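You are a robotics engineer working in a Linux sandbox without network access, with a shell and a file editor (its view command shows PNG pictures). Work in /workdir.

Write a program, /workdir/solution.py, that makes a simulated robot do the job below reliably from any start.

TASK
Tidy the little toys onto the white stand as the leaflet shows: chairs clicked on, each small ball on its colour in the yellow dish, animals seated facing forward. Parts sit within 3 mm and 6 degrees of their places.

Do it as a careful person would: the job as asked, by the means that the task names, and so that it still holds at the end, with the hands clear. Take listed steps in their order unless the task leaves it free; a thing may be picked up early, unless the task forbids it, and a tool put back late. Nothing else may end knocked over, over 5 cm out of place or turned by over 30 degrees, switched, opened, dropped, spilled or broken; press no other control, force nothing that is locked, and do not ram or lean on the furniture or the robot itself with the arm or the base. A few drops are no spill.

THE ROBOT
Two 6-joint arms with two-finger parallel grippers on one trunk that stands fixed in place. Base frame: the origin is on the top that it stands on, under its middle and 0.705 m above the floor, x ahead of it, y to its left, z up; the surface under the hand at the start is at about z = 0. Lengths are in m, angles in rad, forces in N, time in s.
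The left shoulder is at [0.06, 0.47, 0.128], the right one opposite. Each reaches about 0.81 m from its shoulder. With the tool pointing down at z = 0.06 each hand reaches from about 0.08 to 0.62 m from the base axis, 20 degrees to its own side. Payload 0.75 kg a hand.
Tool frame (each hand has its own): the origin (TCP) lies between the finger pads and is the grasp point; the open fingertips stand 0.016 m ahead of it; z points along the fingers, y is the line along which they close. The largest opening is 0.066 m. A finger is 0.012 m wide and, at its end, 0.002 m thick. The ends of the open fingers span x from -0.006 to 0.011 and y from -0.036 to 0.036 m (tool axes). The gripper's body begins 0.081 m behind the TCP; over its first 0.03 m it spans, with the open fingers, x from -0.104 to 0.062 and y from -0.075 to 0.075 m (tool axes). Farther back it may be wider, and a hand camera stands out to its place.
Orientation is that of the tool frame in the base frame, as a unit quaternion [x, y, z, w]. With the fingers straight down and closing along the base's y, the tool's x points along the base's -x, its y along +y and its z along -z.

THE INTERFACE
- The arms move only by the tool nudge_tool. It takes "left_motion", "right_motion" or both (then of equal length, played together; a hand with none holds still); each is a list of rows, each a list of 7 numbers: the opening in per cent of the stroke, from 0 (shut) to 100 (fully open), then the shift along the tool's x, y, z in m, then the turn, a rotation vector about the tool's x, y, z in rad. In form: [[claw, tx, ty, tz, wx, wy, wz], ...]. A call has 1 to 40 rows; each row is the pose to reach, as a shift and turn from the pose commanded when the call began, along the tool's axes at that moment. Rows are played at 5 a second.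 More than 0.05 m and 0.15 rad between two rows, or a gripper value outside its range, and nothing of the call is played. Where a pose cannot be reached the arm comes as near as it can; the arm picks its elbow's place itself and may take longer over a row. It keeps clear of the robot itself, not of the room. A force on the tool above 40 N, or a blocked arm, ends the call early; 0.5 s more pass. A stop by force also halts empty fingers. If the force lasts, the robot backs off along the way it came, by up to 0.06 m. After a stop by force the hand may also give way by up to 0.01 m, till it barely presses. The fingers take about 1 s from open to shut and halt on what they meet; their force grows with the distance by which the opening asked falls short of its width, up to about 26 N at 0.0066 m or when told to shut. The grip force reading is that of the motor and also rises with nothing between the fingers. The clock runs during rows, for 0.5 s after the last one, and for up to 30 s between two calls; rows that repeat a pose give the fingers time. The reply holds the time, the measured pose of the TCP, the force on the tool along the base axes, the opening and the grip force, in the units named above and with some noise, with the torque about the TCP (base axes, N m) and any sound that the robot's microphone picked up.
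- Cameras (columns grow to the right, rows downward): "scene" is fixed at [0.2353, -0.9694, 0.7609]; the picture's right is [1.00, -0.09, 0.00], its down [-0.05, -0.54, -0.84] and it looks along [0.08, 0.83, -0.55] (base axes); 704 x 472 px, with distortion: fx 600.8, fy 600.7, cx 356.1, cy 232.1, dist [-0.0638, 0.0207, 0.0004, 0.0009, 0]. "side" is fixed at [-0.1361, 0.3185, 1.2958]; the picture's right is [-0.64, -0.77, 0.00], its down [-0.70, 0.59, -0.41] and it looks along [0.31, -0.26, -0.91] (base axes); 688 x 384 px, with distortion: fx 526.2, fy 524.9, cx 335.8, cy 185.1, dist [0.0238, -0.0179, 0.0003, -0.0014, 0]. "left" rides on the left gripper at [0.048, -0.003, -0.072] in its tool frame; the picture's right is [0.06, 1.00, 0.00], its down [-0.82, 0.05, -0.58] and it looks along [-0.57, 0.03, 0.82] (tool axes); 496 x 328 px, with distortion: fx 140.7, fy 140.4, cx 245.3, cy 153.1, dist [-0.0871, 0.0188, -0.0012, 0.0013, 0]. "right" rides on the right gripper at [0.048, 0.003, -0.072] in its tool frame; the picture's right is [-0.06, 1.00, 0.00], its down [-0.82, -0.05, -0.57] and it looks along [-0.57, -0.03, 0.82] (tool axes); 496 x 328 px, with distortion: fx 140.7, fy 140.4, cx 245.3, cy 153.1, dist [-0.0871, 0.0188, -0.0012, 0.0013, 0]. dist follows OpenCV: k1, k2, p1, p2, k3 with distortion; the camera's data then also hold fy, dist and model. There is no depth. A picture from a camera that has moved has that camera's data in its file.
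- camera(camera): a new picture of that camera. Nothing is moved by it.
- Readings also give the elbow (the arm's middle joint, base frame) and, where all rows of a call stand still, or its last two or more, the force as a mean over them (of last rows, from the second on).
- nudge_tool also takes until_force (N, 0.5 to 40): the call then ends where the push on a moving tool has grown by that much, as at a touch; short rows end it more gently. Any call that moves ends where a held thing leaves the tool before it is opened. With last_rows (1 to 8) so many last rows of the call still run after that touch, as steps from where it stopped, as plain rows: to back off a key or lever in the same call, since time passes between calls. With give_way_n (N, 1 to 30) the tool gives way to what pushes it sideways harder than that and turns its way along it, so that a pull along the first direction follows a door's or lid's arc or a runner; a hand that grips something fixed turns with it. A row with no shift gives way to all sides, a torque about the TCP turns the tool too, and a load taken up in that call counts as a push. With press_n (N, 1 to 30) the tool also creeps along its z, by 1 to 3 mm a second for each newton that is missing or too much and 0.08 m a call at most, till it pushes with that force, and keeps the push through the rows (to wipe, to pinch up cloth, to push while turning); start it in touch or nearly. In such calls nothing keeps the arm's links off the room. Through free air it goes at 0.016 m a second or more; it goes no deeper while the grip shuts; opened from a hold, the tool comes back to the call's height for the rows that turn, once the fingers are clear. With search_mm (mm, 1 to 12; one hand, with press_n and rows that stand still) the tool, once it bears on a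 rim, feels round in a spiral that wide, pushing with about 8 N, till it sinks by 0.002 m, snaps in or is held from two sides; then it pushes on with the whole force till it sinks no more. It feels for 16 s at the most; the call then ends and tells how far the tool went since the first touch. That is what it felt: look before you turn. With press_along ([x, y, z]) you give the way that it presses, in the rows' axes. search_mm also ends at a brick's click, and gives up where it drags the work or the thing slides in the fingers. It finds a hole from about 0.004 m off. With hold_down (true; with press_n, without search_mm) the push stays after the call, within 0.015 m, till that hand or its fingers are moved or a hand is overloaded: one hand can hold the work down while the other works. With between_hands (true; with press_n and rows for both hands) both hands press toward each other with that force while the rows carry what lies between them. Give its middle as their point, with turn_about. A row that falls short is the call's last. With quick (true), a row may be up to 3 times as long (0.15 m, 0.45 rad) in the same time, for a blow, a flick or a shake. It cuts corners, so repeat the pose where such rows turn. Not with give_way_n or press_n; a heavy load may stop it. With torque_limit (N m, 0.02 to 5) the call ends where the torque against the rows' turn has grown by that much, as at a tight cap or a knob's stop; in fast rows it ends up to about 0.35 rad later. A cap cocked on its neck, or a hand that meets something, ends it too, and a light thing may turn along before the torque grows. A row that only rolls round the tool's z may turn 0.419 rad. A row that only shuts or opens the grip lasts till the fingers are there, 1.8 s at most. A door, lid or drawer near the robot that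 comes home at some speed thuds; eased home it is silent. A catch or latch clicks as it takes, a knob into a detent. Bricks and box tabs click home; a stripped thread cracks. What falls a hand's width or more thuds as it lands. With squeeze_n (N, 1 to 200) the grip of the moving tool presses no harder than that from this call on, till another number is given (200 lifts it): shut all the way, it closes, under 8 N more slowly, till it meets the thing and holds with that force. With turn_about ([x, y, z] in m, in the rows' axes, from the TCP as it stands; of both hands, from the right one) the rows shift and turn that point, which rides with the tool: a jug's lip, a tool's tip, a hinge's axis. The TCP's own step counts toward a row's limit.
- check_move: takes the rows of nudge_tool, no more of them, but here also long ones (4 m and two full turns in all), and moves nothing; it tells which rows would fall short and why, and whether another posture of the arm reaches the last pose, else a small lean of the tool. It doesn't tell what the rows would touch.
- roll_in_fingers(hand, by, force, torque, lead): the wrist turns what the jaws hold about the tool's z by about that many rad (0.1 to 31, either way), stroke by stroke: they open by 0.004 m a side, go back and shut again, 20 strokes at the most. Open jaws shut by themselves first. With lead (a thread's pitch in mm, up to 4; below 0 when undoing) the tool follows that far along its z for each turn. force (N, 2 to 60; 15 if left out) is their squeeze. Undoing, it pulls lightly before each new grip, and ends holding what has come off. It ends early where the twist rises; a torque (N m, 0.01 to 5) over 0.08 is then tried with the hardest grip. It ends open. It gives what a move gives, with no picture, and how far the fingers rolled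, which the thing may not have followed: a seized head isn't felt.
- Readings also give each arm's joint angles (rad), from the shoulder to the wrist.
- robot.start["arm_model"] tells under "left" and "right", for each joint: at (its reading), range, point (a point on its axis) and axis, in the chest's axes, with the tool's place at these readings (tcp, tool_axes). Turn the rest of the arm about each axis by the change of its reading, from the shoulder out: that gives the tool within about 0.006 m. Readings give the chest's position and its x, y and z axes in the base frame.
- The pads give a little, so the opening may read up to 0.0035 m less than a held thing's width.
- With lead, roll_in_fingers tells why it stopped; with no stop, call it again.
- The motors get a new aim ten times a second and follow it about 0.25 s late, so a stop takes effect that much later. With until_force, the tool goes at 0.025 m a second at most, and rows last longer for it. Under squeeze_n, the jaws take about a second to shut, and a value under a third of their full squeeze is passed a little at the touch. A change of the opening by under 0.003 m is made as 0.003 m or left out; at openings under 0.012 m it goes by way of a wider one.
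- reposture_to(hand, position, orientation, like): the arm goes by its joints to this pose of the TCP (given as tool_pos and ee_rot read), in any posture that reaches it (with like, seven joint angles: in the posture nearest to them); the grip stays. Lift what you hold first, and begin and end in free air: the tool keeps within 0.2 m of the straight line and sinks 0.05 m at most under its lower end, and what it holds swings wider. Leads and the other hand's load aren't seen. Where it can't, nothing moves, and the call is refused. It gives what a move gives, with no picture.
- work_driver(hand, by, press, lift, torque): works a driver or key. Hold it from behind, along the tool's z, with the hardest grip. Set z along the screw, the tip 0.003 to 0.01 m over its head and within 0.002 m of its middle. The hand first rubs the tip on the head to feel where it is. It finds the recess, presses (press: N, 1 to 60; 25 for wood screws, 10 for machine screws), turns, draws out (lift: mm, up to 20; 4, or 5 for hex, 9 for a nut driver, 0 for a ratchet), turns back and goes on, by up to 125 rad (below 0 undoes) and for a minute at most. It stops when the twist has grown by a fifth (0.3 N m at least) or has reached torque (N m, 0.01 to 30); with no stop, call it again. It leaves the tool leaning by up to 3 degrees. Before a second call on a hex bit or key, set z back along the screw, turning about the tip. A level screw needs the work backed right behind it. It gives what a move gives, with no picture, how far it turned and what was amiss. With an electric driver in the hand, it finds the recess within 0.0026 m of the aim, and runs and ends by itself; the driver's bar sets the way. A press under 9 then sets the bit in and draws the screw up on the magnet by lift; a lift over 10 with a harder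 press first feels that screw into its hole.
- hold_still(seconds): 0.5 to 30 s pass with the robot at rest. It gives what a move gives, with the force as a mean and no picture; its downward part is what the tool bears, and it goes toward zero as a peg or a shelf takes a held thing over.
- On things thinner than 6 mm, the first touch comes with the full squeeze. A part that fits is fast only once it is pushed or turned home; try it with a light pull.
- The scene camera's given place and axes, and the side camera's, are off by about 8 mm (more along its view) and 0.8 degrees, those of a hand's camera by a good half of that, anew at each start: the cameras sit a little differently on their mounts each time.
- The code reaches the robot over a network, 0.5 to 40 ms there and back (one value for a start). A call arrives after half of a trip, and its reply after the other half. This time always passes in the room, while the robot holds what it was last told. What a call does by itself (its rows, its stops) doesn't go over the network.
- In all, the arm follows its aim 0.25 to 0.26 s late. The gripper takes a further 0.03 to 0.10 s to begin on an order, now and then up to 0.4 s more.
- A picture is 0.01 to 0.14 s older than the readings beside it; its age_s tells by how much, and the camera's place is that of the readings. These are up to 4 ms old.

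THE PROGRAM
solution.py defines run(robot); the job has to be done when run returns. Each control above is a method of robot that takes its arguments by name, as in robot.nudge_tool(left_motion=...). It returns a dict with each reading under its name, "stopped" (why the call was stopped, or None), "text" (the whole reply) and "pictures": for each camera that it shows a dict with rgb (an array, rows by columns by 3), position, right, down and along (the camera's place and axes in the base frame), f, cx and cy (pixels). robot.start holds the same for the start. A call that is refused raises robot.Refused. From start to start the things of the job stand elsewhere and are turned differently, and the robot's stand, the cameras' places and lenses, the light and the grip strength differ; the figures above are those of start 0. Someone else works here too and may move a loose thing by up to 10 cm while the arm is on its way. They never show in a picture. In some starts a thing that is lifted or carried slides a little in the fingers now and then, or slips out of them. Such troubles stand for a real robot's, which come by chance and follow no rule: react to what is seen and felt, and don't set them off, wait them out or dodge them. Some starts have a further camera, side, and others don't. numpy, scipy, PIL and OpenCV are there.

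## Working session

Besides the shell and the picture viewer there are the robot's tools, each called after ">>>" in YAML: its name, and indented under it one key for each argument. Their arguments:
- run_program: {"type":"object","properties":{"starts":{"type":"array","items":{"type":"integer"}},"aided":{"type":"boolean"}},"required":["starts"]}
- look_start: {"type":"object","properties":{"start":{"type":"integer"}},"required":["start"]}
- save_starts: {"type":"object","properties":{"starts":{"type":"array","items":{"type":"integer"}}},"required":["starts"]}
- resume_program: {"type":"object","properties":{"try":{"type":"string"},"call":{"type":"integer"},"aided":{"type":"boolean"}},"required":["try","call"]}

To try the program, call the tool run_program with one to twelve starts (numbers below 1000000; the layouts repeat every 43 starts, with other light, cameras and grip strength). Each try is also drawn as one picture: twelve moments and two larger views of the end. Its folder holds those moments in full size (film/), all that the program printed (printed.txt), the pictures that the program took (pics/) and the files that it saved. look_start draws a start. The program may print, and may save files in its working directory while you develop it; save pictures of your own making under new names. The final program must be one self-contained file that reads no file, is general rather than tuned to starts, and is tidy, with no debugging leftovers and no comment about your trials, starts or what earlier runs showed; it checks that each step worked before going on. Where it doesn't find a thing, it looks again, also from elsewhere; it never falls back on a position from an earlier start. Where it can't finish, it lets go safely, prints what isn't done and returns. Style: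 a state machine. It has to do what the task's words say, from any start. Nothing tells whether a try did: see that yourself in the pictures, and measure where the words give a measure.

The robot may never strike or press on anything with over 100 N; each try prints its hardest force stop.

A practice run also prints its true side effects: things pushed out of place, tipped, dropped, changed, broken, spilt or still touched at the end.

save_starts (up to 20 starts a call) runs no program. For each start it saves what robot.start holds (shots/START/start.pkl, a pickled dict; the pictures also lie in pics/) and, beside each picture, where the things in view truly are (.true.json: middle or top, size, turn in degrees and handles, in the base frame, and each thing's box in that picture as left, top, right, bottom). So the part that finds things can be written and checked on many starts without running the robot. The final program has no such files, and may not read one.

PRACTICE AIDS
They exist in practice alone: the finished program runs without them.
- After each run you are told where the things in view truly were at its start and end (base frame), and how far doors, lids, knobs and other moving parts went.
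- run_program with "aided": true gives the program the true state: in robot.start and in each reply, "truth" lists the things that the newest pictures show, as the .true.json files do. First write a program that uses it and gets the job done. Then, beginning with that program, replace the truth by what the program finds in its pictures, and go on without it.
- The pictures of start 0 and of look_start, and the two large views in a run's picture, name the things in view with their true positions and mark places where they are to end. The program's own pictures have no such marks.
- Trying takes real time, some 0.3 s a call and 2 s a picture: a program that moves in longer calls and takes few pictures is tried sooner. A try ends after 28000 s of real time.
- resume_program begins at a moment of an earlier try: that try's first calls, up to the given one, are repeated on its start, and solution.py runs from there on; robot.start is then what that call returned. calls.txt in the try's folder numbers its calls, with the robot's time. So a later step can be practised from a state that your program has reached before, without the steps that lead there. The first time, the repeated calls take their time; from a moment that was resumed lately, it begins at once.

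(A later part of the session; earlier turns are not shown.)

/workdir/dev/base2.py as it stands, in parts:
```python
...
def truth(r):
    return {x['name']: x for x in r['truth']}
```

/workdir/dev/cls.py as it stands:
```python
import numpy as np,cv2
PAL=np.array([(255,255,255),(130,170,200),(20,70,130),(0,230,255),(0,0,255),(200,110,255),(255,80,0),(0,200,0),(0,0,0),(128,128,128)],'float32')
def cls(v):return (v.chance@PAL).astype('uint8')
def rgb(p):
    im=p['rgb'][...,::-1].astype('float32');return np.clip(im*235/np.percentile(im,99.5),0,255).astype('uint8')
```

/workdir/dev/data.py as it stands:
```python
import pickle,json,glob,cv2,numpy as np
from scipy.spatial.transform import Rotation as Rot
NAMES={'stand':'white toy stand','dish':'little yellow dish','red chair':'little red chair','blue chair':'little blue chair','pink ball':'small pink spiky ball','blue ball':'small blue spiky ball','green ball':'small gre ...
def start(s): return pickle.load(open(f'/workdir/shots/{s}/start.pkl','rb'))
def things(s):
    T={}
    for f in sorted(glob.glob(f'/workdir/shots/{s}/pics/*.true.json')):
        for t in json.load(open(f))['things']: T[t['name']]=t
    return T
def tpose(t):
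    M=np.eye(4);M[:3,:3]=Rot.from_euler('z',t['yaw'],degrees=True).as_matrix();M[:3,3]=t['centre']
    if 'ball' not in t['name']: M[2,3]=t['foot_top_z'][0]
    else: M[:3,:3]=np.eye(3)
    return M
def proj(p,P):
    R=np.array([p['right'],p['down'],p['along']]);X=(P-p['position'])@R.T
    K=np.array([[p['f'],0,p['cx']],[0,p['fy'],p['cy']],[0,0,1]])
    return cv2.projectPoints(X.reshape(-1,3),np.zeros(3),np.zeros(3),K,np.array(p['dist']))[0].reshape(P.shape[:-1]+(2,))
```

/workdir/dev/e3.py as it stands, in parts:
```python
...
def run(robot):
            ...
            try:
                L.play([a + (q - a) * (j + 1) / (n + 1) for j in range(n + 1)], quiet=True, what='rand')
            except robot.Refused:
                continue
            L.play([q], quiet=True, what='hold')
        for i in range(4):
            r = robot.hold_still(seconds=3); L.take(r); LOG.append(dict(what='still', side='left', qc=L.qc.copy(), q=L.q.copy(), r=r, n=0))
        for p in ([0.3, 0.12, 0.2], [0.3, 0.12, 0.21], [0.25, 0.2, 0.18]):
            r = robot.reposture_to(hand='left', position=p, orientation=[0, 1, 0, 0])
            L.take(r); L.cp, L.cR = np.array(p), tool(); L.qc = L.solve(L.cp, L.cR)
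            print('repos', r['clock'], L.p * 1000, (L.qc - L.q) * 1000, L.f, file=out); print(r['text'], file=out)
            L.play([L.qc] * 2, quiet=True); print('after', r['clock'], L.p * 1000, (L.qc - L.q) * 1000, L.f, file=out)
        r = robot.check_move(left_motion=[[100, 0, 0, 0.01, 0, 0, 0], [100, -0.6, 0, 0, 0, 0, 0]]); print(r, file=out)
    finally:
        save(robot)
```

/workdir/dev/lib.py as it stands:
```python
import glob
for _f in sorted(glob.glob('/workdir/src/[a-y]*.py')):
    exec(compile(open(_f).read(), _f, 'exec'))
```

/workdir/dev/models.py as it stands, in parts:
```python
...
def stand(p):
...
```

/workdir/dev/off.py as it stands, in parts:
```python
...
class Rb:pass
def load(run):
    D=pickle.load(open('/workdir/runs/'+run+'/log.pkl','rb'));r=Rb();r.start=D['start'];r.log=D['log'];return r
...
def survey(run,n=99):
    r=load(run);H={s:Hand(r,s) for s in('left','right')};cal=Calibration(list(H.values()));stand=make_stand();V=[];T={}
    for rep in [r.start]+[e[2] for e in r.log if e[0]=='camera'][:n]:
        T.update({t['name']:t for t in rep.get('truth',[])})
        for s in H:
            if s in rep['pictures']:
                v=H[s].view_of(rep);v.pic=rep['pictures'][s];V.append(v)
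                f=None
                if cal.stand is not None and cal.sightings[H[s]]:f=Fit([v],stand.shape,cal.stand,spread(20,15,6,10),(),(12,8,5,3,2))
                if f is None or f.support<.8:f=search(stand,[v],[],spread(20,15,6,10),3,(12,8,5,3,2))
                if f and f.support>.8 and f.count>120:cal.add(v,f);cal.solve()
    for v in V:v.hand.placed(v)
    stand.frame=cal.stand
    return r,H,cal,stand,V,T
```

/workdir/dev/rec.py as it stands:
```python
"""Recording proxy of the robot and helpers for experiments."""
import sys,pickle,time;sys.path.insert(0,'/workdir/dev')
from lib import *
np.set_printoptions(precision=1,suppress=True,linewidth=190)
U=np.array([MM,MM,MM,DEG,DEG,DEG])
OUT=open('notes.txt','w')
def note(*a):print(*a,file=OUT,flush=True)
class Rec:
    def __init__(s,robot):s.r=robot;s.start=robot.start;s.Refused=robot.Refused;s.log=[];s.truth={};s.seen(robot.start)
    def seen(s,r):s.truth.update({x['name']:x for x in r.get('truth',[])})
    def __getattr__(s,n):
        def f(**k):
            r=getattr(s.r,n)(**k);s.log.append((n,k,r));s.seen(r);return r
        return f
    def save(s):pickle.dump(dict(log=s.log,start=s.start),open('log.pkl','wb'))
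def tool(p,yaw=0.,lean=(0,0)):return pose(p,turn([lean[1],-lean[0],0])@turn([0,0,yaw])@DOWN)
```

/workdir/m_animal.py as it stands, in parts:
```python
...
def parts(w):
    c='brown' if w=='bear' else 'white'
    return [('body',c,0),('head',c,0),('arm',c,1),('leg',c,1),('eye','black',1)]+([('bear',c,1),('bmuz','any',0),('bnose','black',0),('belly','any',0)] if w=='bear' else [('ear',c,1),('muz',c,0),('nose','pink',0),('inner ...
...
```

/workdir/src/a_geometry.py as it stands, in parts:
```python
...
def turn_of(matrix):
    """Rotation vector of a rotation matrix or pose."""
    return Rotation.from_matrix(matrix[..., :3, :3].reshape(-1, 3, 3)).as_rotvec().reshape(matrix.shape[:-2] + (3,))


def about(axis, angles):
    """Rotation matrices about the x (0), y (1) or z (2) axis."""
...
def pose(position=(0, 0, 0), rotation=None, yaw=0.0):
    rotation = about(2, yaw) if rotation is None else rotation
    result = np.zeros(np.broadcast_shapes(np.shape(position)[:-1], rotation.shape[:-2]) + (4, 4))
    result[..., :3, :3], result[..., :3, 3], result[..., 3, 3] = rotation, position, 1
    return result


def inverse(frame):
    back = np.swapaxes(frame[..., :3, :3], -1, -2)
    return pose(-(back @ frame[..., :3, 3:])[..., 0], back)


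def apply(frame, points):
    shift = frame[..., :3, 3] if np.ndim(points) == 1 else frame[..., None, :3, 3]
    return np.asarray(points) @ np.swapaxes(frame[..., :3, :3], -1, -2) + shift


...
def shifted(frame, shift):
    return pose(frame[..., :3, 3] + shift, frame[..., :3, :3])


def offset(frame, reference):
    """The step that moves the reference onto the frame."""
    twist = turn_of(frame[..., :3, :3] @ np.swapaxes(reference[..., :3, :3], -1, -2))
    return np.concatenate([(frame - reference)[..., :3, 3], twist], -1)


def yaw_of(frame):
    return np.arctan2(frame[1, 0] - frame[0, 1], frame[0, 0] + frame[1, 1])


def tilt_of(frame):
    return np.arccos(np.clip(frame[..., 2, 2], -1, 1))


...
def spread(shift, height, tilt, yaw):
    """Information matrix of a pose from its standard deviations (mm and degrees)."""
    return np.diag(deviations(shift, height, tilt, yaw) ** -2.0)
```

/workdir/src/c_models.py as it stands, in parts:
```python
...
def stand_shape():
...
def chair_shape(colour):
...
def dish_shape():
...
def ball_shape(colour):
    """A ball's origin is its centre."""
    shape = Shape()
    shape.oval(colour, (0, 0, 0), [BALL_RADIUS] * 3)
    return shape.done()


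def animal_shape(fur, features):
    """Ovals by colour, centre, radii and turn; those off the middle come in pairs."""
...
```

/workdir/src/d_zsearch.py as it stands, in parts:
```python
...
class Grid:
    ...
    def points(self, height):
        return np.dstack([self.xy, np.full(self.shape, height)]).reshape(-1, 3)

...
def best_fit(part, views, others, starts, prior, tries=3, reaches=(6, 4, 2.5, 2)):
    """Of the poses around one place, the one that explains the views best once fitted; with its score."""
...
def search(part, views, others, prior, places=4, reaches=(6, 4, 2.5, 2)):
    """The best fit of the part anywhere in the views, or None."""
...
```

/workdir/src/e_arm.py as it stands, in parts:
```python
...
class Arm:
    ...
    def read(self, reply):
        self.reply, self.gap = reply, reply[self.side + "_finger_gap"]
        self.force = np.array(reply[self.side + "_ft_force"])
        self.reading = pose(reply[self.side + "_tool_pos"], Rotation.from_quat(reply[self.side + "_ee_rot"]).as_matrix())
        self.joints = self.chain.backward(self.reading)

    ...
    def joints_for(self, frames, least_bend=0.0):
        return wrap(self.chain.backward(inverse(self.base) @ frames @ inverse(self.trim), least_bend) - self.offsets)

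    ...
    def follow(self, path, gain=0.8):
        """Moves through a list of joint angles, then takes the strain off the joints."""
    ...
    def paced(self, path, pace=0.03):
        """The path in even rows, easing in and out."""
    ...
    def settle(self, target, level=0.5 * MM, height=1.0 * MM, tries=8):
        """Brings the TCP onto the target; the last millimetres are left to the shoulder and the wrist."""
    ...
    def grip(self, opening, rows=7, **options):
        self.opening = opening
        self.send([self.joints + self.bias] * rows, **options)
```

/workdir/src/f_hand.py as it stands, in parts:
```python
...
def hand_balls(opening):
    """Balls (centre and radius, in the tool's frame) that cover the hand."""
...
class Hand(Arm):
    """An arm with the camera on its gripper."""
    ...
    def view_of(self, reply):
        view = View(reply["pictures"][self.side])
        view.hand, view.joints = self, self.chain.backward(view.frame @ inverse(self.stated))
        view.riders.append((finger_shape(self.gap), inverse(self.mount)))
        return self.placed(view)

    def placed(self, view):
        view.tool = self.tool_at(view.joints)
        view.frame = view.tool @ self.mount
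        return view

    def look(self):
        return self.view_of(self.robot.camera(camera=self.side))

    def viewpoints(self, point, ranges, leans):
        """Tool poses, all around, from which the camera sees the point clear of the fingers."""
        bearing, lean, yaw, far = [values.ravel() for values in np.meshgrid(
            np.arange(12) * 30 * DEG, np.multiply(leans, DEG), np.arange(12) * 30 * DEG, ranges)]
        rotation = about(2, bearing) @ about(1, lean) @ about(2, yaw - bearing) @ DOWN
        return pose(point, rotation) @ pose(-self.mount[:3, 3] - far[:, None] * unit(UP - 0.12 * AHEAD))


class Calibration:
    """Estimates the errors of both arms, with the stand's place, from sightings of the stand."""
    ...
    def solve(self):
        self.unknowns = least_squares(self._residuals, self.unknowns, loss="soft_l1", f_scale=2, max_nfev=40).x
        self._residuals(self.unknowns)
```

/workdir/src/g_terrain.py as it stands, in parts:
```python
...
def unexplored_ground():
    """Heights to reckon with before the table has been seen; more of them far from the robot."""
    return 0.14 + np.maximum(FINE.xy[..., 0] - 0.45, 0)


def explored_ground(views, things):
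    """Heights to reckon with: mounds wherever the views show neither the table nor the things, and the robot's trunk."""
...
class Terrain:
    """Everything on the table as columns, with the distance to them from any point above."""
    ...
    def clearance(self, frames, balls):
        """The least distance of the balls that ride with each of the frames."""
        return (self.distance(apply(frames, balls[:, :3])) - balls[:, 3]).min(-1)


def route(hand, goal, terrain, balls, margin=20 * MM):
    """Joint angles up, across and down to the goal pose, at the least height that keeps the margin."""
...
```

View /workdir/v/a.png

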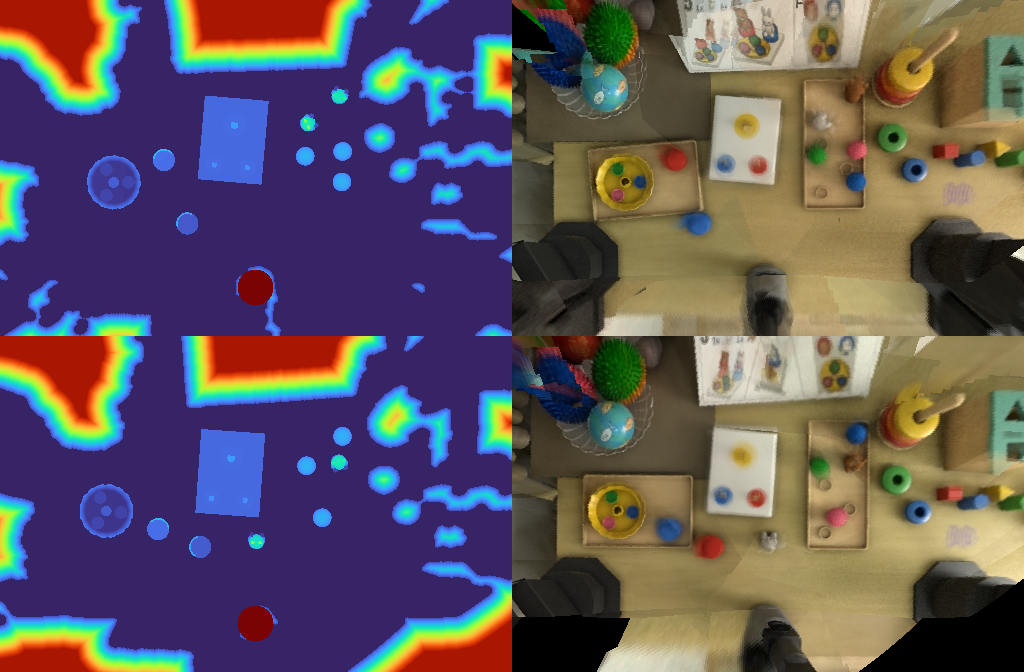

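```bash
cd /workdir; cat > src/h_parts.py <<'E'


# ---------------------------------------------------------------- the parts

PAD = np.array([3.6, 0, 16.5]) * MM  # between the middles of the fingertips' ends


class Thing:
    """Something to be found by a patch of its colour."""

    patch = np.zeros(3)  # the middle of that patch
    width = 0.0          # its radius
    resting = 3 * MM     # the usual height of the origin
    turns = 12           # headings worth trying in a search

    def __init__(self, name, shape, colour):
        self.name, self.shape, self.colour, self.frame = name, shape, COLOUR[colour], None
        self.yaws = np.arange(self.turns) * 2 * np.pi / self.turns


class Stand(Thing):
    patch, width, resting, turns = np.array([*DISH_PEG, STAND_TOP]) * MM, 30 * MM, 0.0, 36

    def __init__(self):
        super().__init__("stand", stand_shape(), "yellow")


class Part(Thing):
    """Something to be gripped and put on its seat, a pose on the stand."""

    pinch = np.zeros(3)              # the point that the fingers close on
    depth = 0.0                      # how far the fingertips reach past it
    headings = np.arange(0, 360, 10)  # of the line of closing, in degrees from the y axis
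    gap = opening = 0.0              # between the fingers: holding it, and on the way to it
    rise = 50 * MM                   # from the grip to where the fingertips are well above it
    engage = 0.0                     # height over the seat from which on it is hemmed in

    def __init__(self, name, shape, colour, seat):
        super().__init__(name, shape, colour)
        self.seat = pose(np.array(seat) * MM)
        heading, lean = [values.ravel() * DEG for values in np.meshgrid(self.headings, np.arange(-48, 49, 6))]
        self.grips = pose(self.pinch, about(2, heading) @ about(1, lean) @ DOWN) @ pose(self.depth * UP - PAD)
        self.balls = np.c_[shape.points, np.zeros(len(shape.points))][::len(shape.points) // 80 + 1]


class Chair(Part):
    patch, width = 25 * MM * UP, 28 * MM
    pinch, gap, opening, engage = 13 * MM * UP, 55.6 * MM, 66 * MM, 10.7 * MM

    def __init__(self, colour):
        super().__init__(colour + " chair", chair_shape(colour), colour, (*CHAIR_PEGS[colour], STAND_TOP))


class Dish(Part):
    patch, width, turns = 10 * MM * UP, 60 * MM, 24
    pinch, gap, opening, rise, engage = 8 * MM * UP, 26.4 * MM, 37 * MM, 40 * MM, 15.3 * MM

    def __init__(self):
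        super().__init__("dish", dish_shape(), "yellow", (*DISH_PEG, STAND_TOP))


class Ball(Part):
    width, resting, turns = 22 * MM, 27 * MM, 1
    depth, gap, opening, engage = 8 * MM, 46 * MM, 62 * MM, 10 * MM

    def __init__(self, colour):
        super().__init__(colour + " ball", ball_shape(colour), colour, (*np.add(DISH_PEG, CUPS[colour]), STAND_TOP + 28))


class Animal(Part):
    patch, width = np.array([0, 3, 35]) * MM, 20 * MM
    pinch, depth, headings = np.array([0, 3.2, 53.3]) * MM, 9 * MM, np.r_[40:141:10, 220:321:10]
    gap, opening, rise, engage = 36 * MM, 58 * MM, 60 * MM, 24 * MM

    def __init__(self, name, fur, features, chair):
        seat = (*np.add(CHAIR_PEGS[chair], (0, -3.75)), STAND_TOP + SEAT_TOP)
        super().__init__(name, animal_shape(fur, features), fur, seat)


def leaflet_parts():
    """The parts in the leaflet's order."""
    return [Chair("blue"), Chair("red"), Dish(), Ball("blue"), Ball("pink"), Ball("green"),
            Animal("rabbit", "white", RABBIT, "blue"), Animal("bear", "brown", BEAR, "red")]


def awkwardness(hand, frames, terrain, opening, rise):
    """The cost of tool poses: infinite where they, or the poses above them, are out of reach or touch something."""
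    room = np.minimum(*[hand.chain.room(hand.joints_for(shifted(frames, UP * lift))) for lift in (0, rise)])
    clear = terrain.clearance(frames, hand_balls(opening))
    cost = (np.pi - tilt_of(frames)) ** 2 + 0.04 / np.clip(room, 0.01, 0.4) + 2 * MM / np.clip(clear, 1e-4, 15 * MM)
    return np.where((room > 0.04) & (clear > 2 * MM), cost, np.inf)
E
sed -i 's/make_stand()/Stand()/; s/make_parts()/leaflet_parts()/' dev/off.py dev/e6.py
cat > t.py <<'E'
import sys;sys.path.insert(0,'dev')
from off import *
g=pickle.load(open('dev/ground.pkl','rb'));stand=Stand();P=leaflet_parts();rel=0
for s in range(43):
    r=Rb();r.start=data.start(s);T=data.things(s);H=[Arm(r,'left'),Arm(r,'right')]
    S=data.tpose(T[data.NAMES['stand']]);o=[]
    for p in P:p.frame=data.tpose(T[data.NAMES[p.name]]) if data.NAMES[p.name] in T else None
    gg=g if s not in(3,15) else np.roll(g,20 if s==3 else 40,1)
    for p in P:
        if p.frame is None:o.append('   ?   ');continue
        ter=Terrain(gg,[(stand.shape,S)]+[(q.shape,q.frame) for q in P if q is not p and q.frame is not None]);best=(np.inf,)
        for h in H:
            a=awkwardness(h,p.frame@p.grips,ter,p.opening,p.rise);b=awkwardness(h,S@p.seat@p.grips,ter,p.gap+10*MM,p.rise)
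            if isinstance(p,Ball):i,j=a.argmin(),b.argmin()
            else:i=j=(a+b).argmin()
            best=min(best,(a[i]+b[j],h.side[0],np.pi-tilt_of(p.grips[i]),np.pi-tilt_of(p.grips[j]),a.min()))
        o.append('%s%2d/%2d %.1f'%(best[1],best[2]/DEG+.5,best[3]/DEG+.5,best[0]) if best[0]<9 else '--relay---');rel+=best[0]>=9
        p.frame=S@p.seat
    print('%2d'%s,' | '.join(o))
print(rel)
E
python t.py
```

```text
 0 l 6/ 6 0.5 | l 0/ 0 0.5 | l 0/ 0 0.7 | r 0/ 6 0.5 | r 0/12 0.6 | r 0/12 0.6 | r12/12 0.6 | r30/30 1.1
 1 l 0/ 0 0.5 | l 0/ 0 0.5 | l 0/ 0 0.7 | l 0/ 6 0.6 | l30/12 0.9 | l30/ 0 0.9 | r30/30 1.2 | r12/12 0.6
 2 l 0/ 0 0.5 | l 0/ 0 0.5 | l 0/ 0 0.7 | r 0/ 6 0.5 | l 0/ 0 0.6 | l30/ 0 0.8 | r12/12 0.6 | r36/36 1.3
 3 l 0/ 0 0.6 | l 0/ 0 0.5 | l 0/ 0 0.7 | r 0/42 1.2 | l30/ 0 0.8 | l18/ 0 0.6 | l18/18 0.8 | l 0/ 0 0.5
 4 l 0/ 0 0.5 | l 0/ 0 0.5 | l 0/ 0 0.7 | r 0/ 0 0.5 | r 0/18 0.6 | r 0/18 0.7 | l 6/ 6 0.5 | r30/30 1.1
 5 l 0/ 0 0.5 | l 0/ 0 0.5 | l 0/ 0 0.7 | l12/ 0 0.6 | l12/ 0 0.6 | r 0/30 0.9 | r24/24 0.9 | r12/12 0.6
 6 l 6/ 6 0.5 | l12/12 0.8 | l 0/ 0 0.7 | l42/ 0 1.1 | r 0/24 0.8 | r 0/12 0.6 | l12/12 0.6 | r12/12 0.6
 7 l 6/ 6 0.7 | l 0/ 0 0.5 | l 0/ 0 0.7 | r 0/ 6 0.5 | l18/ 6 0.6 | r 0/18 0.6 | r42/42 2.1 | r30/30 1.2
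 8 l 0/ 0 0.5 | l 0/ 0 0.6 | l 0/ 0 0.7 | r 0/36 1.0 | l30/12 0.9 | l36/ 0 1.0 | l 0/ 0 0.5 | r12/12 0.6
 9 l 0/ 0 0.5 | l 0/ 0 0.5 | l 0/ 0 0.7 | r 0/ 6 0.5 | r 0/ 6 0.6 | r 0/12 0.6 | l12/12 0.7 | r24/24 0.9
10 l 6/ 6 0.5 | l 0/ 0 0.5 | l 0/ 0 0.7 | r 0/ 0 0.6 | r 0/18 0.6 | r 0/18 0.7 | l24/24 0.8 | l30/30 1.0
11 l12/12 0.6 | l 0/ 0 0.6 | l 0/ 0 0.7 | r 0/ 6 0.5 | r 0/24 0.8 | l30/ 6 0.9 | l18/18 0.7 | r42/42 1.8
12 l 6/ 6 0.6 | l 0/ 0 0.5 | l 0/ 0 0.7 | r 0/12 0.6 | l 0/ 6 0.6 | l24/ 6 0.7 | r24/24 0.8 | r42/42 1.9
13 l 0/ 0 0.5 | l 0/ 0 0.5 | l 0/ 0 0.7 | r 0/ 0 0.5 | r 0/12 0.6 | r 0/12 0.6 | l 6/ 6 0.5 | r30/30 1.1
14 l 0/ 0 0.5 | l 0/ 0 0.5 | l 0/ 0 0.7 | r 0/ 0 0.5 | r 0/12 0.6 | r 0/12 0.6 | l24/24 0.9 | r30/30 1.2
15 l 0/ 0 0.5 | l 0/ 0 0.5 | l 0/ 0 0.7 | l18/ 0 0.7 | l 6/ 0 0.5 | l12/ 0 0.6 | l30/30 1.0 | l48/48 2.9
16 l 0/ 0 0.5 | l 0/ 0 0.5 | l 0/ 0 0.7 | r 0/30 0.9 | r 0/24 0.7 | r 0/24 0.9 | l30/30 1.3 | r 6/ 6 0.5
17 l 0/ 0 0.5 | l 0/ 0 0.5 | l 0/ 0 0.7 | r 0/ 6 0.5 | r 0/24 0.7 | r 0/18 0.7 | l12/12 0.6 | r36/36 1.4
18 l12/12 0.8 | l 0/ 0 0.5 | l 0/ 0 0.7 | r 0/ 6 0.6 | r 0/18 0.8 | r 0/18 0.7 | r18/18 0.8 | r36/36 1.6
19 l 0/ 0 0.6 | l 0/ 0 0.5 | l 0/ 0 0.7 | l 0/12 0.6 | r 0/ 6 0.5 | r 0/18 0.6 | l30/30 1.1 | r24/24 0.9
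20 l 6/ 6 0.6 | l 0/ 0 0.5 | l 0/ 0 0.7 | r 0/ 6 0.5 | r 0/12 0.7 | r 0/18 0.6 | r24/24 1.0 | r36/36 1.5
21 l 0/ 0 0.6 | l 0/ 0 0.5 | l 0/ 0 0.7 | r 0/24 0.8 | r 0/18 0.8 | r 0/18 0.6 | r30/30 1.2 | r 0/ 0 0.5
22 l 6/ 6 0.6 | l 0/ 0 0.5 | l 0/ 0 0.7 | r 0/ 0 0.5 | r 0/12 0.6 | r 0/ 6 0.6 | l18/18 0.7 | r30/30 1.0
23 l 0/ 0 0.6 | l 0/ 0 0.5 | l 0/ 0 0.7 | r 0/12 0.6 | l 0/ 6 0.6 | l30/ 0 0.8 | r24/24 0.9 | r42/42 2.0
24 l 0/ 0 0.5 | l 0/ 0 0.5 | l 0/ 0 0.7 | r 0/ 6 0.5 | r 0/24 0.7 | r 0/18 0.9 | r12/12 0.6 | r36/36 1.3
25 l 0/ 0 0.6 | l 0/ 0 0.5 | l 0/ 0 0.7 | r 0/12 0.6 | l 0/ 0 0.6 | r 0/12 0.6 | --relay--- | r24/24 0.9
26 l 0/ 0 0.5 | l 0/ 0 0.5 | l 0/ 0 0.7 | r 0/ 0 0.5 | r 0/12 0.6 | r 0/12 0.6 | l18/18 0.7 | r30/30 1.1
27 l 0/ 0 0.5 | l 0/ 0 0.5 | l 0/ 0 0.7 | l 0/ 6 0.6 | r 0/18 0.7 | r 0/18 0.7 | l18/18 0.8 | --relay---
28 l 0/ 0 0.5 | l 0/ 0 0.5 | l 0/ 0 0.7 | r 0/ 0 0.5 | r 0/ 6 0.5 | r 0/12 0.6 | l 0/ 0 0.5 | r24/24 0.9
29 l 0/ 0 0.5 | l 0/ 0 0.5 | l 0/ 0 0.7 | l 6/ 6 0.6 | l 0/12 0.6 | l30/ 0 0.9 | r30/30 1.2 | r24/24 1.0
30 l 6/ 6 0.5 | l 0/ 0 0.5 | l 0/ 0 0.7 | r 0/ 0 0.5 | r 0/18 0.7 | r 0/12 0.7 | --relay--- | r30/30 1.1
31 l 0/ 0 0.5 | l 6/ 6 0.5 | l 0/ 0 0.7 | l30/ 6 0.8 | l 0/ 6 0.6 | r 0/12 0.6 | r 0/ 0 0.5 | r 6/ 6 0.5
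32 l 0/ 0 0.6 | l 0/ 0 0.5 | l 0/ 0 0.7 | r 0/30 0.8 | r 0/18 0.8 | l24/ 0 0.8 | r24/24 0.9 | r 6/ 6 0.5
33 l 0/ 0 0.5 | l 0/ 0 0.5 | l 0/ 0 0.7 | l 0/12 0.6 | l 0/ 0 0.6 | r 0/18 0.6 | l 6/ 6 0.5 | l36/36 1.3
34 l 0/ 0 0.5 | l 0/ 0 0.5 | l 0/ 0 0.7 | r 0/30 0.8 | l 0/12 0.6 | r 0/18 0.7 | r24/24 0.9 | r 6/ 6 0.5
35 l 0/ 0 0.5 | l 0/ 0 0.5 | l 0/ 0 0.7 | r 0/ 6 0.5 | r 0/18 0.7 | r 0/18 0.7 | r18/18 0.7 | l18/18 0.8
36 l 0/ 0 0.5 | l 6/ 6 0.5 | l 0/ 0 0.7 | l18/ 0 0.7 | r 0/24 0.9 | r 0/12 0.6 | l 6/ 6 0.5 | r 0/ 0 0.5
37 l 6/ 6 0.7 | l 0/ 0 0.5 | l 0/ 0 0.7 | r 0/ 6 0.6 | r 0/30 0.9 | l30/ 6 0.8 | r24/24 0.8 | r42/42 1.9
38 l 0/ 0 0.5 | l 0/ 0 0.5 | l 0/ 0 0.7 | r 0/ 6 0.5 | r 0/ 6 0.5 | r 0/12 0.6 | r30/30 1.1 | l18/18 0.7
39 l 6/ 6 0.5 | l 0/ 0 0.5 | l 0/ 0 0.7 | r 0/ 0 0.5 | l18/ 0 0.7 | r 0/18 0.7 | l12/12 0.6 | --relay---
40 l 6/ 6 0.5 | l 0/ 0 0.5 | l 0/ 0 0.7 | r 0/ 6 0.5 | r18/18 0.9 | r 0/18 0.7 | r18/18 0.7 | r36/36 1.5
41 l 0/ 0 0.6 | l 0/ 0 0.5 | l 0/ 0 0.7 | r 0/36 0.9 | r 0/36 1.5 | r 0/18 0.7 | r18/18 0.7 | r 6/ 6 0.5
42 l12/12 0.8 | l 6/ 6 0.5 | l 0/ 0 0.7 | l 0/ 0 0.6 | l24/ 0 0.7 | r 0/30 1.3 | r18/18 0.7 | r42/42 1.8
4
```

```bash
cd /workdir; cat > src/j_job.py <<'E'


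# ---------------------------------------------------------------- the job

JOINT_WEIGHTS = np.array([3, 3, 3, 1.5, 1.5, 0.5])
ROUGHLY, RESTING, IN_HAND = spread(20, 15, 6, 10), spread(10, 3, 0.5, 15), spread(4, 4, 5, 8)


class Job:
    """A state machine: each state is a method that returns the next one."""

    def __init__(self, robot):
        self.robot = robot
        self.hands = [Hand(robot, side) for side in ("left", "right")]
        self.stand, self.parts = Stand(), leaflet_parts()
        self.ground = unexplored_ground()
        self.hand = self.part = self.grip = self.held = None

    # -------- moving and looking

    def things(self, *without):
        return [(thing.shape, thing.frame) for thing in (self.stand, *self.parts)
                if thing.frame is not None and thing not in without]

    def terrain(self, *without):
        return Terrain(self.ground, self.things(*without))

    def travel(self, goal):
        hand, balls, load = self.hand, hand_balls(self.hand.opening), ()
        if self.held is not None:
            balls, load = np.vstack([balls, np.c_[apply(self.held, self.part.points), 0 * self.part.points[:, 0]]]), [self.part]
        hand.follow(hand.paced(route(hand, goal, self.terrain(*load), balls)))

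    def park(self, hand):
        self.hand, rest = hand, pose(hand.chain.shoulder * (1, 0.9, 0) + (0.17, 0, 0.25), DOWN)
        if norm(offset(rest, hand.tool)[:3]) > 0.06:
            self.travel(rest)

    def use(self, hand):
        for other in self.hands:
            if other is not hand:
                self.park(other)
        self.hand = hand

    def look_at(self, point, ranges, leans, earlier=None):
        """A view of the point: unlike the earlier ones, or without those with the hand as at the start."""
        hand = self.hand
        frames = hand.viewpoints(point, ranges, leans)
        joints = hand.joints_for(frames)
        if earlier is None:
            cost = norm(turn_of(frames[:, :3, :3] @ DOWN), axis=1)
        else:
            unlike = [norm((joints - view.joints) * JOINT_WEIGHTS, axis=1) for view in earlier]
            cost = 0.3 * norm((joints - hand.joints) * JOINT_WEIGHTS, axis=1) - np.min(unlike or [0], 0)
        free = (hand.chain.room(joints) > 0.08) & (self.terrain().clearance(frames, hand_balls(hand.opening)) > 22 * MM)
        if free.any():
            self.travel(frames[free][cost[free].argmin()])
        return hand.look()

    def sweep(self, lanes):
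        """Views of the table along lanes that run away from the robot."""
        views = []
        for number, y in enumerate(lanes):
            for x in (0.44, 0.29, 0.14)[::(-1) ** number]:
                views.append(self.look_at(np.array([x, y, 0.02]), [0.29], [0, 10, 20, 30]))
        return views

    # -------- states

    def survey(self):
        calibration = Calibration(self.hands)
        views = [hand.view_of(self.robot.start) for hand in self.hands]
        for view in views:
            self.sight(calibration, view)
        for hand, lanes in zip(self.hands, ([0.1, 0.33], [-0.15])):
            self.use(hand)
            around = []
            for _ in range(5):
                around.append(self.look_at(apply(calibration.stand, STAND_TOP * MM * UP), [0.26, 0.3], [0, 18, 35], around))
                self.sight(calibration, around[-1])
            views += around + self.sweep(lanes)
        views = [view.hand.placed(view) for view in views]
        self.stand.frame, self.calibration = calibration.stand, calibration
        for part in sorted(self.parts, key=lambda part: -part.width):
            fit = search(part, views, self.things(), RESTING)
            if fit and fit.score > 0.5:
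                part.frame = fit.frame
        self.ground = explored_ground(views, self.things())

    def sight(self, calibration, view):
        reaches, fit = (12, 8, 5, 3, 2), None
        if calibration.sightings[view.hand]:
            fit = Fit([view], self.stand.shape, calibration.stand, ROUGHLY, (), reaches)
        if fit is None or fit.support < 0.8:
            fit = search(self.stand, [view], [], ROUGHLY, 3, reaches)
        if fit and fit.support > 0.8 and fit.count > 120:
            calibration.add(view, fit)
            calibration.solve()

    def plan(self):
        part, goal, best = self.part, self.stand.frame @ self.part.seat, (np.inf,)
        terrain = self.terrain(part)
        for hand in self.hands:
            taking = awkwardness(hand, part.frame @ part.grips, terrain, part.opening, part.rise)
            putting = awkwardness(hand, goal @ part.grips, terrain, part.gap + 10 * MM, part.rise)
            cost = taking + (putting.min() if isinstance(part, Ball) else putting)
            best = min(best, (cost.min(), hand, part.grips[cost.argmin()]), key=lambda entry: entry[0])
        _, hand, self.grip = best
        self.use(hand)

    def pick(self):
        hand, part = self.hand, self.part
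        hand.opening = part.opening
        self.travel(shifted(part.frame @ self.grip, UP * part.rise))
        fit = best_fit(part, [hand.look()], self.things(part), part.frame[None], RESTING)
        part.frame = fit.frame if not isinstance(part, Ball) else pose(fit.frame[:3, 3])
        hand.go(shifted(part.frame @ self.grip, UP * 0.6 * part.rise), 0.01)
        hand.go(part.frame @ self.grip, 0.008)
        hand.settle(part.frame @ self.grip, 1.5 * MM, 1 * MM, 3)
        self.held = inverse(hand.tool) @ part.frame
        hand.grip(0)
        hand.go(shifted(hand.tool, UP * part.rise), 0.012)
        return fit

    def check_load(self, view):
        fit = best_fit(self.part, [view], self.things(self.part), (view.tool @ self.held)[None], IN_HAND, 1, (10, 6, 4, 2.5, 2))
        self.held = inverse(view.tool) @ fit.frame
        self.part.frame = fit.frame
        return fit

    def check_stand(self, view):
        fit = Fit([view], self.stand.shape, self.stand.frame, spread(5, 1.5, 0.25, 3), self.things(self.stand), (6, 4, 2.5, 2))
        self.stand.frame = fit.frame
        return fit
E
python - <<'E'
s=open('/workdir/src/h_parts.py').read()
s=s.replace("self.balls = np.c_[shape.points, np.zeros(len(shape.points))][::len(shape.points) // 80 + 1]","self.points = shape.points[ConvexHull(shape.points).vertices]")
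open('/workdir/src/h_parts.py','w').write(s)
E
cat >> dev/rec.py <<'E'
import data
def tr(job,name):
    t=job.robot.truth.get(data.NAMES[name]);return (np.round(np.array(t['centre'])*1e3,1),t['yaw'],t['tilt'],t['foot_top_z']) if t else None
def rel(job,name):
    T=job.robot.truth;S=data.tpose(T[data.NAMES['stand']]);t=T[data.NAMES[name]];M=inverse(S)@data.tpose(t)
    return '%s at %s yaw %.0f tilt %s'%(name,M[:3,3]*1e3,yaw_of(M)/DEG,t['tilt'])
def fs(f):return 'sup %.2f n %d sc %.2f'%(f.support,f.count,getattr(f,'score',0))
def extra(r):return ' | '.join(l for l in r['text'].split('\n') if not l.startswith(('left_','right_','chest','clock','truth')))[:400]
E
cat > dev/e7.py <<'E'
import sys; sys.path.insert(0, '/workdir/dev')
from rec import *
def run(robot):
    robot=Rec(robot)
    try:
        J=Job(robot);J.survey();note('found',[p.frame is not None for p in J.parts],len(robot.log))
        for k,part in enumerate(J.parts[:3]):
            J.part=part;J.plan();h=J.hand;old=part.frame;f=J.pick();note('\n',part.name,'hover',fs(f),offset(f.frame,old)/U,'gap',h.gap*1e3,'grip',h.reply[h.side+'_grip_force'],'call',len(robot.log))
            h0=J.held;f=J.check_load(h.look());note('held',fs(f),offset(J.held,h0)/U)
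            target=lambda z:shifted(J.stand.frame@part.seat@inverse(J.held),UP*z)
            J.travel(target(part.engage+14*MM))
            for z in(10,3):
                ok=h.settle(target(part.engage+z*MM),1*MM);v=h.look();h0,s0=J.held,J.stand.frame
                f=J.check_load(v);g=J.check_stand(v);note(z,ok,'held',fs(f),offset(J.held,h0)/U,'stand',fs(g),offset(J.stand.frame,s0)/U,rel(J,part.name))
            ok=h.settle(target(part.engage+2*MM));note('settled',ok,offset(h.tool,target(0))/U,h.force,'call',len(robot.log))
            def show(tag):note(tag,offset(h.tool,target(0))/U,'f',h.force,'gap %.1f'%(h.gap*1e3),extra(h.reply))
            bias=h.bias.copy()
            for z in (-3,-7,-11,-15):
                h.follow(h.paced(h.joints_for(np.array([h.tool,target(part.engage+z*MM)])),.004),0);show('down %d'%z)
            v=h.look();f=J.check_load(v);note('seen',fs(f),offset(f.frame,J.stand.frame@part.seat)/U,rel(J,part.name))
            for F in (6,12,20,30) if k<2 else (4,):
                try:
                    h.read(robot.nudge_tool(**{h.side+'_motion':[[0,0,0,0,0,0,0]]*10},press_n=F,press_along=[float(x) for x in -h.reading[2,:3]]));show('press %d'%F)
                except robot.Refused as e:note('refused',e)
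                v=h.look();f=J.check_load(v);note('seen',fs(f),offset(f.frame,J.stand.frame@part.seat)/U,rel(J,part.name))
                if 'click' in h.reply['text']:break
            h.read(robot.reposture_to(hand=h.side,position=h.reply[h.side+'_tool_pos'],orientation=h.reply[h.side+'_ee_rot'])) if 0 else None
            h.command=h.reading
            h.read(robot.nudge_tool(**{h.side+'_motion':[[0,0,0,0,0,0,0]]*3}));show('still')
            h.read(robot.nudge_tool(**{h.side+'_motion':[[min(100,(part.gap+.01)/.066*100),0,0,0,0,0,0]]*6}));show('open');h.opening=min(.066,part.gap+.01)
            h.read(robot.nudge_tool(**{h.side+'_motion':[[h.opening/.066*100,*[float(x) for x in h.reading[2,:3]*d],0,0,0] for d in np.arange(1,11)*.01]}));show('up')
            h.read(robot.reposture_to(hand=h.side,position=h.reply[h.side+'_tool_pos'],orientation=h.reply[h.side+'_ee_rot']));h.command=pose(robot.log[-1][1]['position'],Rotation.from_quat(robot.log[-1][1]['orientation']).as_matrix())
            J.held=None;h.look();note(rel(J,part.name),tr(J,'stand'))
    finally:robot.save()
E
cp dev/e7.py solution.py
```

```text
(no output)
```

>>> run_program:
  starts: [0]
  aided: true

```text
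start 0: the program ran to its end; ended at 316 s after 152 calls; force stops 0; side effects: none; picture: runs/013_start0/film.png
truly, at the start (base frame, m): white toy stand middle [0.303, 0.039, 0.022], turned -79.0 degrees; little yellow dish middle [0.257, 0.343, 0.017], turned -68.0 degrees; small pink spiky ball middle [0.256, -0.121, 0.029], turned 145.0 degrees; small blue spiky ball middle [0.219, -0.224, 0.029], turned -90.0 degrees; small green spiky ball middle [0.35, -0.142, 0.03], turned -90.0 degrees; little brown bear middle [0.405, -0.203, 0.042], turned -75.0 degrees; little white rabbit middle [0.42, -0.131, 0.052], turned 66.0 degrees; little red chair middle [0.294, 0.211, 0.028], turned -81.0 degrees; little blue chair middle [0.206, 0.216, 0.028], turned -113.0 degrees; tray of little toys middle [0.35, -0.172, 0.007], turned -90.0 degrees; green stacking ring middle [0.365, -0.315, 0.009], turned -90.0 degrees; yellow stacking ring middle [0.5, -0.325, 0.061], turned -90.0 degrees; orange stacking ring middle [0.5, -0.325, 0.043], turned -90.0 degrees; blue stacking ring middle [0.285, -0.37, 0.009], turned -90.0 degrees; red stacking ring middle [0.5, -0.325, 0.025], turned -90.0 degrees; ring stacker middle [0.5, -0.325, 0.072], turned -90.0 degrees
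truly, at the end (base frame, m): white toy stand middle [0.303, 0.039, 0.022], turned -79.0 degrees; little yellow dish middle [0.266, 0.031, 0.039], turned -78.0 degrees; small pink spiky ball middle [0.256, -0.121, 0.029], turned 145.0 degrees; small blue spiky ball middle [0.219, -0.224, 0.029], turned -90.0 degrees; small green spiky ball middle [0.35, -0.142, 0.03], turned -90.0 degrees; little brown bear middle [0.405, -0.203, 0.042], turned -75.0 degrees; little white rabbit middle [0.42, -0.131, 0.052], turned 66.0 degrees; little red chair middle [0.36, 0.093, 0.05], turned -78.0 degrees; little blue chair middle [0.383, 0.0, 0.059], turned -149.0 degrees; tray of little toys middle [0.35, -0.172, 0.007], turned -90.0 degrees; blue stacking ring middle [0.285, -0.37, 0.009], turned -90.0 degrees; blue cylinder block middle [0.308, -0.493, 0.019], turned -73.0 degrees; red cube block middle [0.33, -0.44, 0.016], turned -90.0 degrees; yellow triangle block middle [0.335, -0.543, 0.019], turned -56.0 degrees; green stacking ring middle [0.365, -0.315, 0.009], turned -90.0 degrees; shape sorter lid middle [0.463, -0.515, 0.089], turned to -0.0 degrees (shut 0.0, open 115.0)
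truly, parts that move: shape sorter lid turns from 0 (shut) to 115 (open) degrees: -0 at the start, -0 to -0 on the way, -0 at the end; left birch drawer slides from 0 (shut) to 304 (open) mm: 0 at the start, 0 to 0 on the way, 0 at the end; top grey drawer slides from 0 (shut) to 296 (open) mm: 0 at the start, 0 to 0 on the way, 0 at the end
```

```bash
cd /workdir; cut -c1-330 runs/013_start0/notes.txt
```

```text
found [True, True, True, True, True, True, True, True] 48

 blue chair hover sup 0.70 n 89 sc 0.64 [ 0.5 -0.8  1.5  0.1 -0.  -3.5] gap 54.9 grip 25.6 call 55
held sup 0.73 n 127 sc 0.63 [ 0.1  1.2  0.8 -0.2  1.8  6. ]
10 True held sup 0.69 n 115 sc 0.62 [ 0.1  0.4 -0.1 -0.5  0.4  2.2] stand sup 0.93 n 200 sc 0.00 [0.5 0.2 0.6 0.1 0.  0. ] blue chair at [43. 64. 47.] yaw -71 tilt 3
3 True held sup 0.72 n 136 sc 0.63 [-0.3 -0.   0.2  0.1 -1.6 -0.4] stand sup 0.94 n 194 sc 0.00 [-0.5  0.2  0.9  0.   0.1 -0.2] blue chair at [43.2 65.  39. ] yaw -69 tilt 3
settled True [-0.4  0.1 12.4  0.2  0.1 -0.3] [ 4.9 -6.9  0.9] call 68
down -3 [ 0.9 -0.3 11.3 -0.4 -0.4 -0. ] f [ 1.  -0.3 -0.1] gap 54.6 left joints allow a turn about the tool's z of: [3.316, -2.793]
down -7 [ 1.4 -0.8 11.  -0.9 -0.4  0.3] f [ 2.8 -3.3  2.6] gap 54.6 left joints allow a turn about the tool's z of: [3.316, -2.793]
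down -11 [ 1.9 -1.3 10.8 -1.2 -0.7  0. ] f [0.5 0.9 4.6] gap 54.6 left joints allow a turn about the tool's z of: [3.316, -2.793]
down -15 [ 2.4 -1.4 10.7 -1.4 -0.9  0. ] f [-4.2  7.4  3.8] gap 54.6 left joints allow a turn about the tool's z of: [3.316, -2.793]
seen sup 0.67 n 119 sc 0.61 [ 0.  -2.  11.6  1.6  5.2 -1. ] blue chair at [45.7 67.5 34. ] yaw -70 tilt 7
press 6 [ 3.4 -2.7 11.1  1.2  5.  -1. ] f [ 1.7 -1.7 11.2] gap 54.6 left joints allow a turn about the tool's z of: [3.316, -2.793]
seen sup 0.63 n 108 sc 0.61 [  0.3  -1.7  12.    3.9   6.1 -10.6] blue chair at [46.7 67.3 34. ] yaw -70 tilt 7
press 12 [  5.7  -4.5  10.3   3.5   5.5 -10.7] f [ 5.  -5.9 13.9] gap 54.9 left joints allow a turn about the tool's z of: [3.316, -2.793]
seen sup 0.58 n 84 sc 0.58 [ 1.3 -1.6 11.4  8.9  8.3 -3.6] blue chair at [48.1 69.1 31. ] yaw -70 tilt 11
press 20 [ 9.1 -7.6  4.   7.8  7.3 -3.7] f [ 3.7 -3.8 20.6] gap 54.6 left joints allow a turn about the tool's z of: [3.316, -2.793]
seen sup 0.56 n 69 sc 0.57 [ 2.2 -2.5  8.6 12.3 15.3 -5. ] blue chair at [50.8 72.6 24. ] yaw -70 tilt 22
press 30 [ 9.3 -8.2 -8.7 11.7 14.8 -4.9] f [ 1.4 -1.7 33.8] gap 54.2 left joints allow a turn about the tool's z of: [3.316, -2.793]
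seen sup 0.46 n 62 sc 0.52 [ 5.1 -3.7  2.2  2.9 -3.  -8.7] blue chair at [50.8 72.6 24. ] yaw -69 tilt 22
still [ 4.2 -4.2  1.6  2.8 -3.2 -8.7] f [ 1.3 -1.4 32.6] gap 54.2 left joints allow a turn about the tool's z of: [3.316, -2.793]
open [ 0.4 -8.   1.7  2.5 -3.4 -9.1] f [-5.6  4.4 26.7] gap 64.8 left joints allow a turn about the tool's z of: [3.316, -2.793]
up [-0.5 -3.  53.   6.5 -0.1 -8.9] f [-4.4  7.3 -3.2] gap 65.5 left joints allow a turn about the tool's z of: [3.316, -2.793]
blue chair at [53.5 71.1 25. ] yaw -70 tilt 22 (array([303.,  39.,  22.]), -79.0, 0, [0.0, 0.043])

 red chair hover sup 0.97 n 147 sc 0.92 [ 0.8 -0.8  1.8 -0.   0.1  0.5] gap 54.9 grip 25.5 call 92
held sup 0.94 n 181 sc 0.91 [ 0.6  0.6  0.2 -0.5  0.3  0.9]
10 True held sup 0.97 n 198 sc 0.90 [-0.  -0.   0.   0.1 -0.2 -0.7] stand sup 0.96 n 126 sc 0.00 [ 0.7 -0.1 -0.4 -0.1 -0.1  0.2] red chair at [-43.5  64.5  48. ] yaw -1 tilt 0
3 True held sup 0.96 n 191 sc 0.89 [ 0.  -0.1 -0.1  0.1 -0.   0.1] stand sup 0.97 n 132 sc 0.00 [-0.1  0.4 -0.1 -0.1 -0.1 -0. ] red chair at [-43.3  65.5  40. ] yaw -1 tilt 0
settled True [-0.  -0.1 13.   0.7  0.5  0. ] [ 1.9 -3.3 -0.1] call 106
down -3 [ 0.9 -1.4 11.1 -0.4 -0.2  0. ] f [ 0.2 -0.6  0. ] gap 54.9 left joints allow a turn about the tool's z of: [4.887, -1.047]
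down -7 [ 0.9 -1.6  5.  -0.2 -0.1  0. ] f [ 3.8 -4.2  0.4] gap 54.9 left joints allow a turn about the tool's z of: [4.887, -1.047]
down -11 [ 0.7 -1.6  1.5 -0.2 -0.1  0. ] f [ 3.5 -4.3  2.4] gap 54.9 left joints allow a turn about the tool's z of: [4.887, -1.047]
down -15 [ 0.7 -1.6  0.2 -0.5 -0.2 -0. ] f [ 2.5 -3.3  6.7] gap 54.6 left joints allow a turn about the tool's z of: [4.887, -1.047] | heard: snap
seen sup 0.96 n 188 sc 0.89 [-0.2 -0.2  0.4  0.   0.1 -0.1] red chair at [-42.1  66.3  27. ] yaw -1 tilt 0
press 6 [ 0.7 -1.7  0.4  0.2 -0.  -0.1] f [ 2.7 -3.6 10. ] gap 54.6 left joints allow a turn about the tool's z of: [4.887, -1.047]
seen sup 0.95 n 187 sc 0.89 [-0.1 -0.2  0.4  0.1 -0.1  0. ] red chair at [-42.1  66.3  27. ] yaw -1 tilt 0
press 12 [ 0.6 -1.8  0.2  0.1 -0.4  0. ] f [ 1.8 -1.7 13.5] gap 54.6 left joints allow a turn about the tool's z of: [4.887, -1.047]
seen sup 0.95 n 189 sc 0.89 [-0.1 -0.   0.7  0.1 -0.  -0.3] red chair at [-42.1  66.3  27. ] yaw -1 tilt 0
press 20 [ 0.7 -1.8  0.3 -0.1 -0.3 -0.4] f [-3.1  3.6 20.8] gap 54.9 left joints allow a turn about the tool's z of: [4.887, -1.047]
seen sup 0.95 n 190 sc 0.89 [-0.1 -0.1  0.6 -0.   0.1 -0.3] red chair at [-42.1  66.3  27. ] yaw -1 tilt 0
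press 30 [ 0.7 -1.8  0.4 -0.2 -0.3 -0.5] f [-5.8  9.1 31.8] gap 54.9 left joints allow a turn about the tool's z of: [4.887, -1.047]
seen sup 0.96 n 190 sc 0.89 [-0.3 -0.3  0.7  0.1  0.1 -0. ] red chair at [-42.1  66.3  27. ] yaw -1 tilt 0
still [ 0.8 -1.9  0.4  0.2  0.1 -0.1] f [-6.3  9.3 30.3] gap 54.9 left joints allow a turn about the tool's z of: [4.887, -1.047]
open [ 5.1 -4.8  1.5 -0.6 -1.  -0.1] f [-1.3  4.2 26.3] gap 66.1 left joints allow a turn about the tool's z of: [4.887, -1.047]
up [ 3.1 -4.7 58.3  2.8  1.7  0.2] f [ 1.   0.3 -4.8] gap 65.8 left joints allow a turn about the tool's z of: [4.887, -1.047]
red chair at [-42.1  66.3  27. ] yaw 0 tilt 0 (array([303.,  39.,  22.]), -79.0, 0, [0.0, 0.043])

 dish hover sup 0.81 n 340 sc 0.77 [ 0.8 -0.8  0.4  0.2  0.3 -0.2] gap 25.9 grip 25.6 call 130
held sup 0.79 n 300 sc 0.76 [ 1.   0.6  0.1 -0.9 -0.5 -0.2]
10 True held sup 0.77 n 284 sc 0.72 [-0.1  0.   0.1  0.5 -0.3 -2.7] stand sup 0.91 n 38 sc 0.00 [ 0.1 -1.5  0.4  0.  -0.   0.1] dish at [ -0.4 -38.6  52. ] yaw 2 tilt 1
3 True held sup 0.77 n 291 sc 0.71 [-0.  -0.  -0.   0.2  0.1  0.1] stand sup 0.91 n 41 sc 0.00 [-0.1 -0.1 -0.   0.   0.   0.1] dish at [  1.6 -39.   46. ] yaw 0 tilt 0
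settled True [ 0.1 -0.2 17.   0.3  0.1 -0.1] [ 1.5 -2.  -1.1] call 140
down -3 [ 1.   0.7 13.5  0.2 -0.1 -0.1] f [-1.8  2.7 -2. ] gap 25.5 left joints allow a turn about the tool's z of: [2.618, -3.491]
down -7 [ 0.8  1.3  9.   0.1 -0.2  0.2] f [-0.4  3.6 -2.8] gap 25.5 left joints allow a turn about the tool's z of: [2.618, -3.491]
down -11 [ 1.1  1.4  4.7  0.2 -0.1  0. ] f [ 2.9 -7.   0.1] gap 25.5 left joints allow a turn about the tool's z of: [2.618, -3.491]
down -15 [ 1.2  1.1  1.1  0.3 -0.   0. ] f [ 2.2 -2.5  1.8] gap 25.5 left joints allow a turn about the tool's z of: [2.618, -3.491]
seen sup 0.78 n 301 sc 0.72 [-0.4  0.2  1.4  2.2 -0.2  0.6] dish at [  0.8 -37.8  26. ] yaw 0 tilt 2
press 4 [ 1.4  0.9 -0.9  1.6 -0.3  0.5] f [0.7 0.3 8. ] gap 25.5 left joints allow a turn about the tool's z of: [2.618, -3.491]
seen sup 0.75 n 290 sc 0.71 [-0.2 -0.3 -0.6  0.2 -0.4  0.9] dish at [  0.8 -37.8  27. ] yaw 1 tilt 0
still [ 1.4  1.3 -0.7  0.1 -0.4  0.8] f [ 0.9 -0.1  7.1] gap 25.5 left joints allow a turn about the tool's z of: [2.618, -3.491]
open [ 1.3  1.6 -0.6  0.2 -0.3  0.8] f [ 0.5 -0.7  0.4] gap 36.7 left joints allow a turn about the tool's z of: [2.618, -3.491]
up [ 1.3  0.7 80.   1.5  0.3  1. ] f [-0.9  0.  -5.9] gap 36.7 left joints allow a turn about the tool's z of: [2.618, -3.491]
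dish at [  0.8 -37.8  27. ] yaw 1 tilt 0 (array([303.,  39.,  22.]), -79.0, 0, [0.0, 0.043])
```

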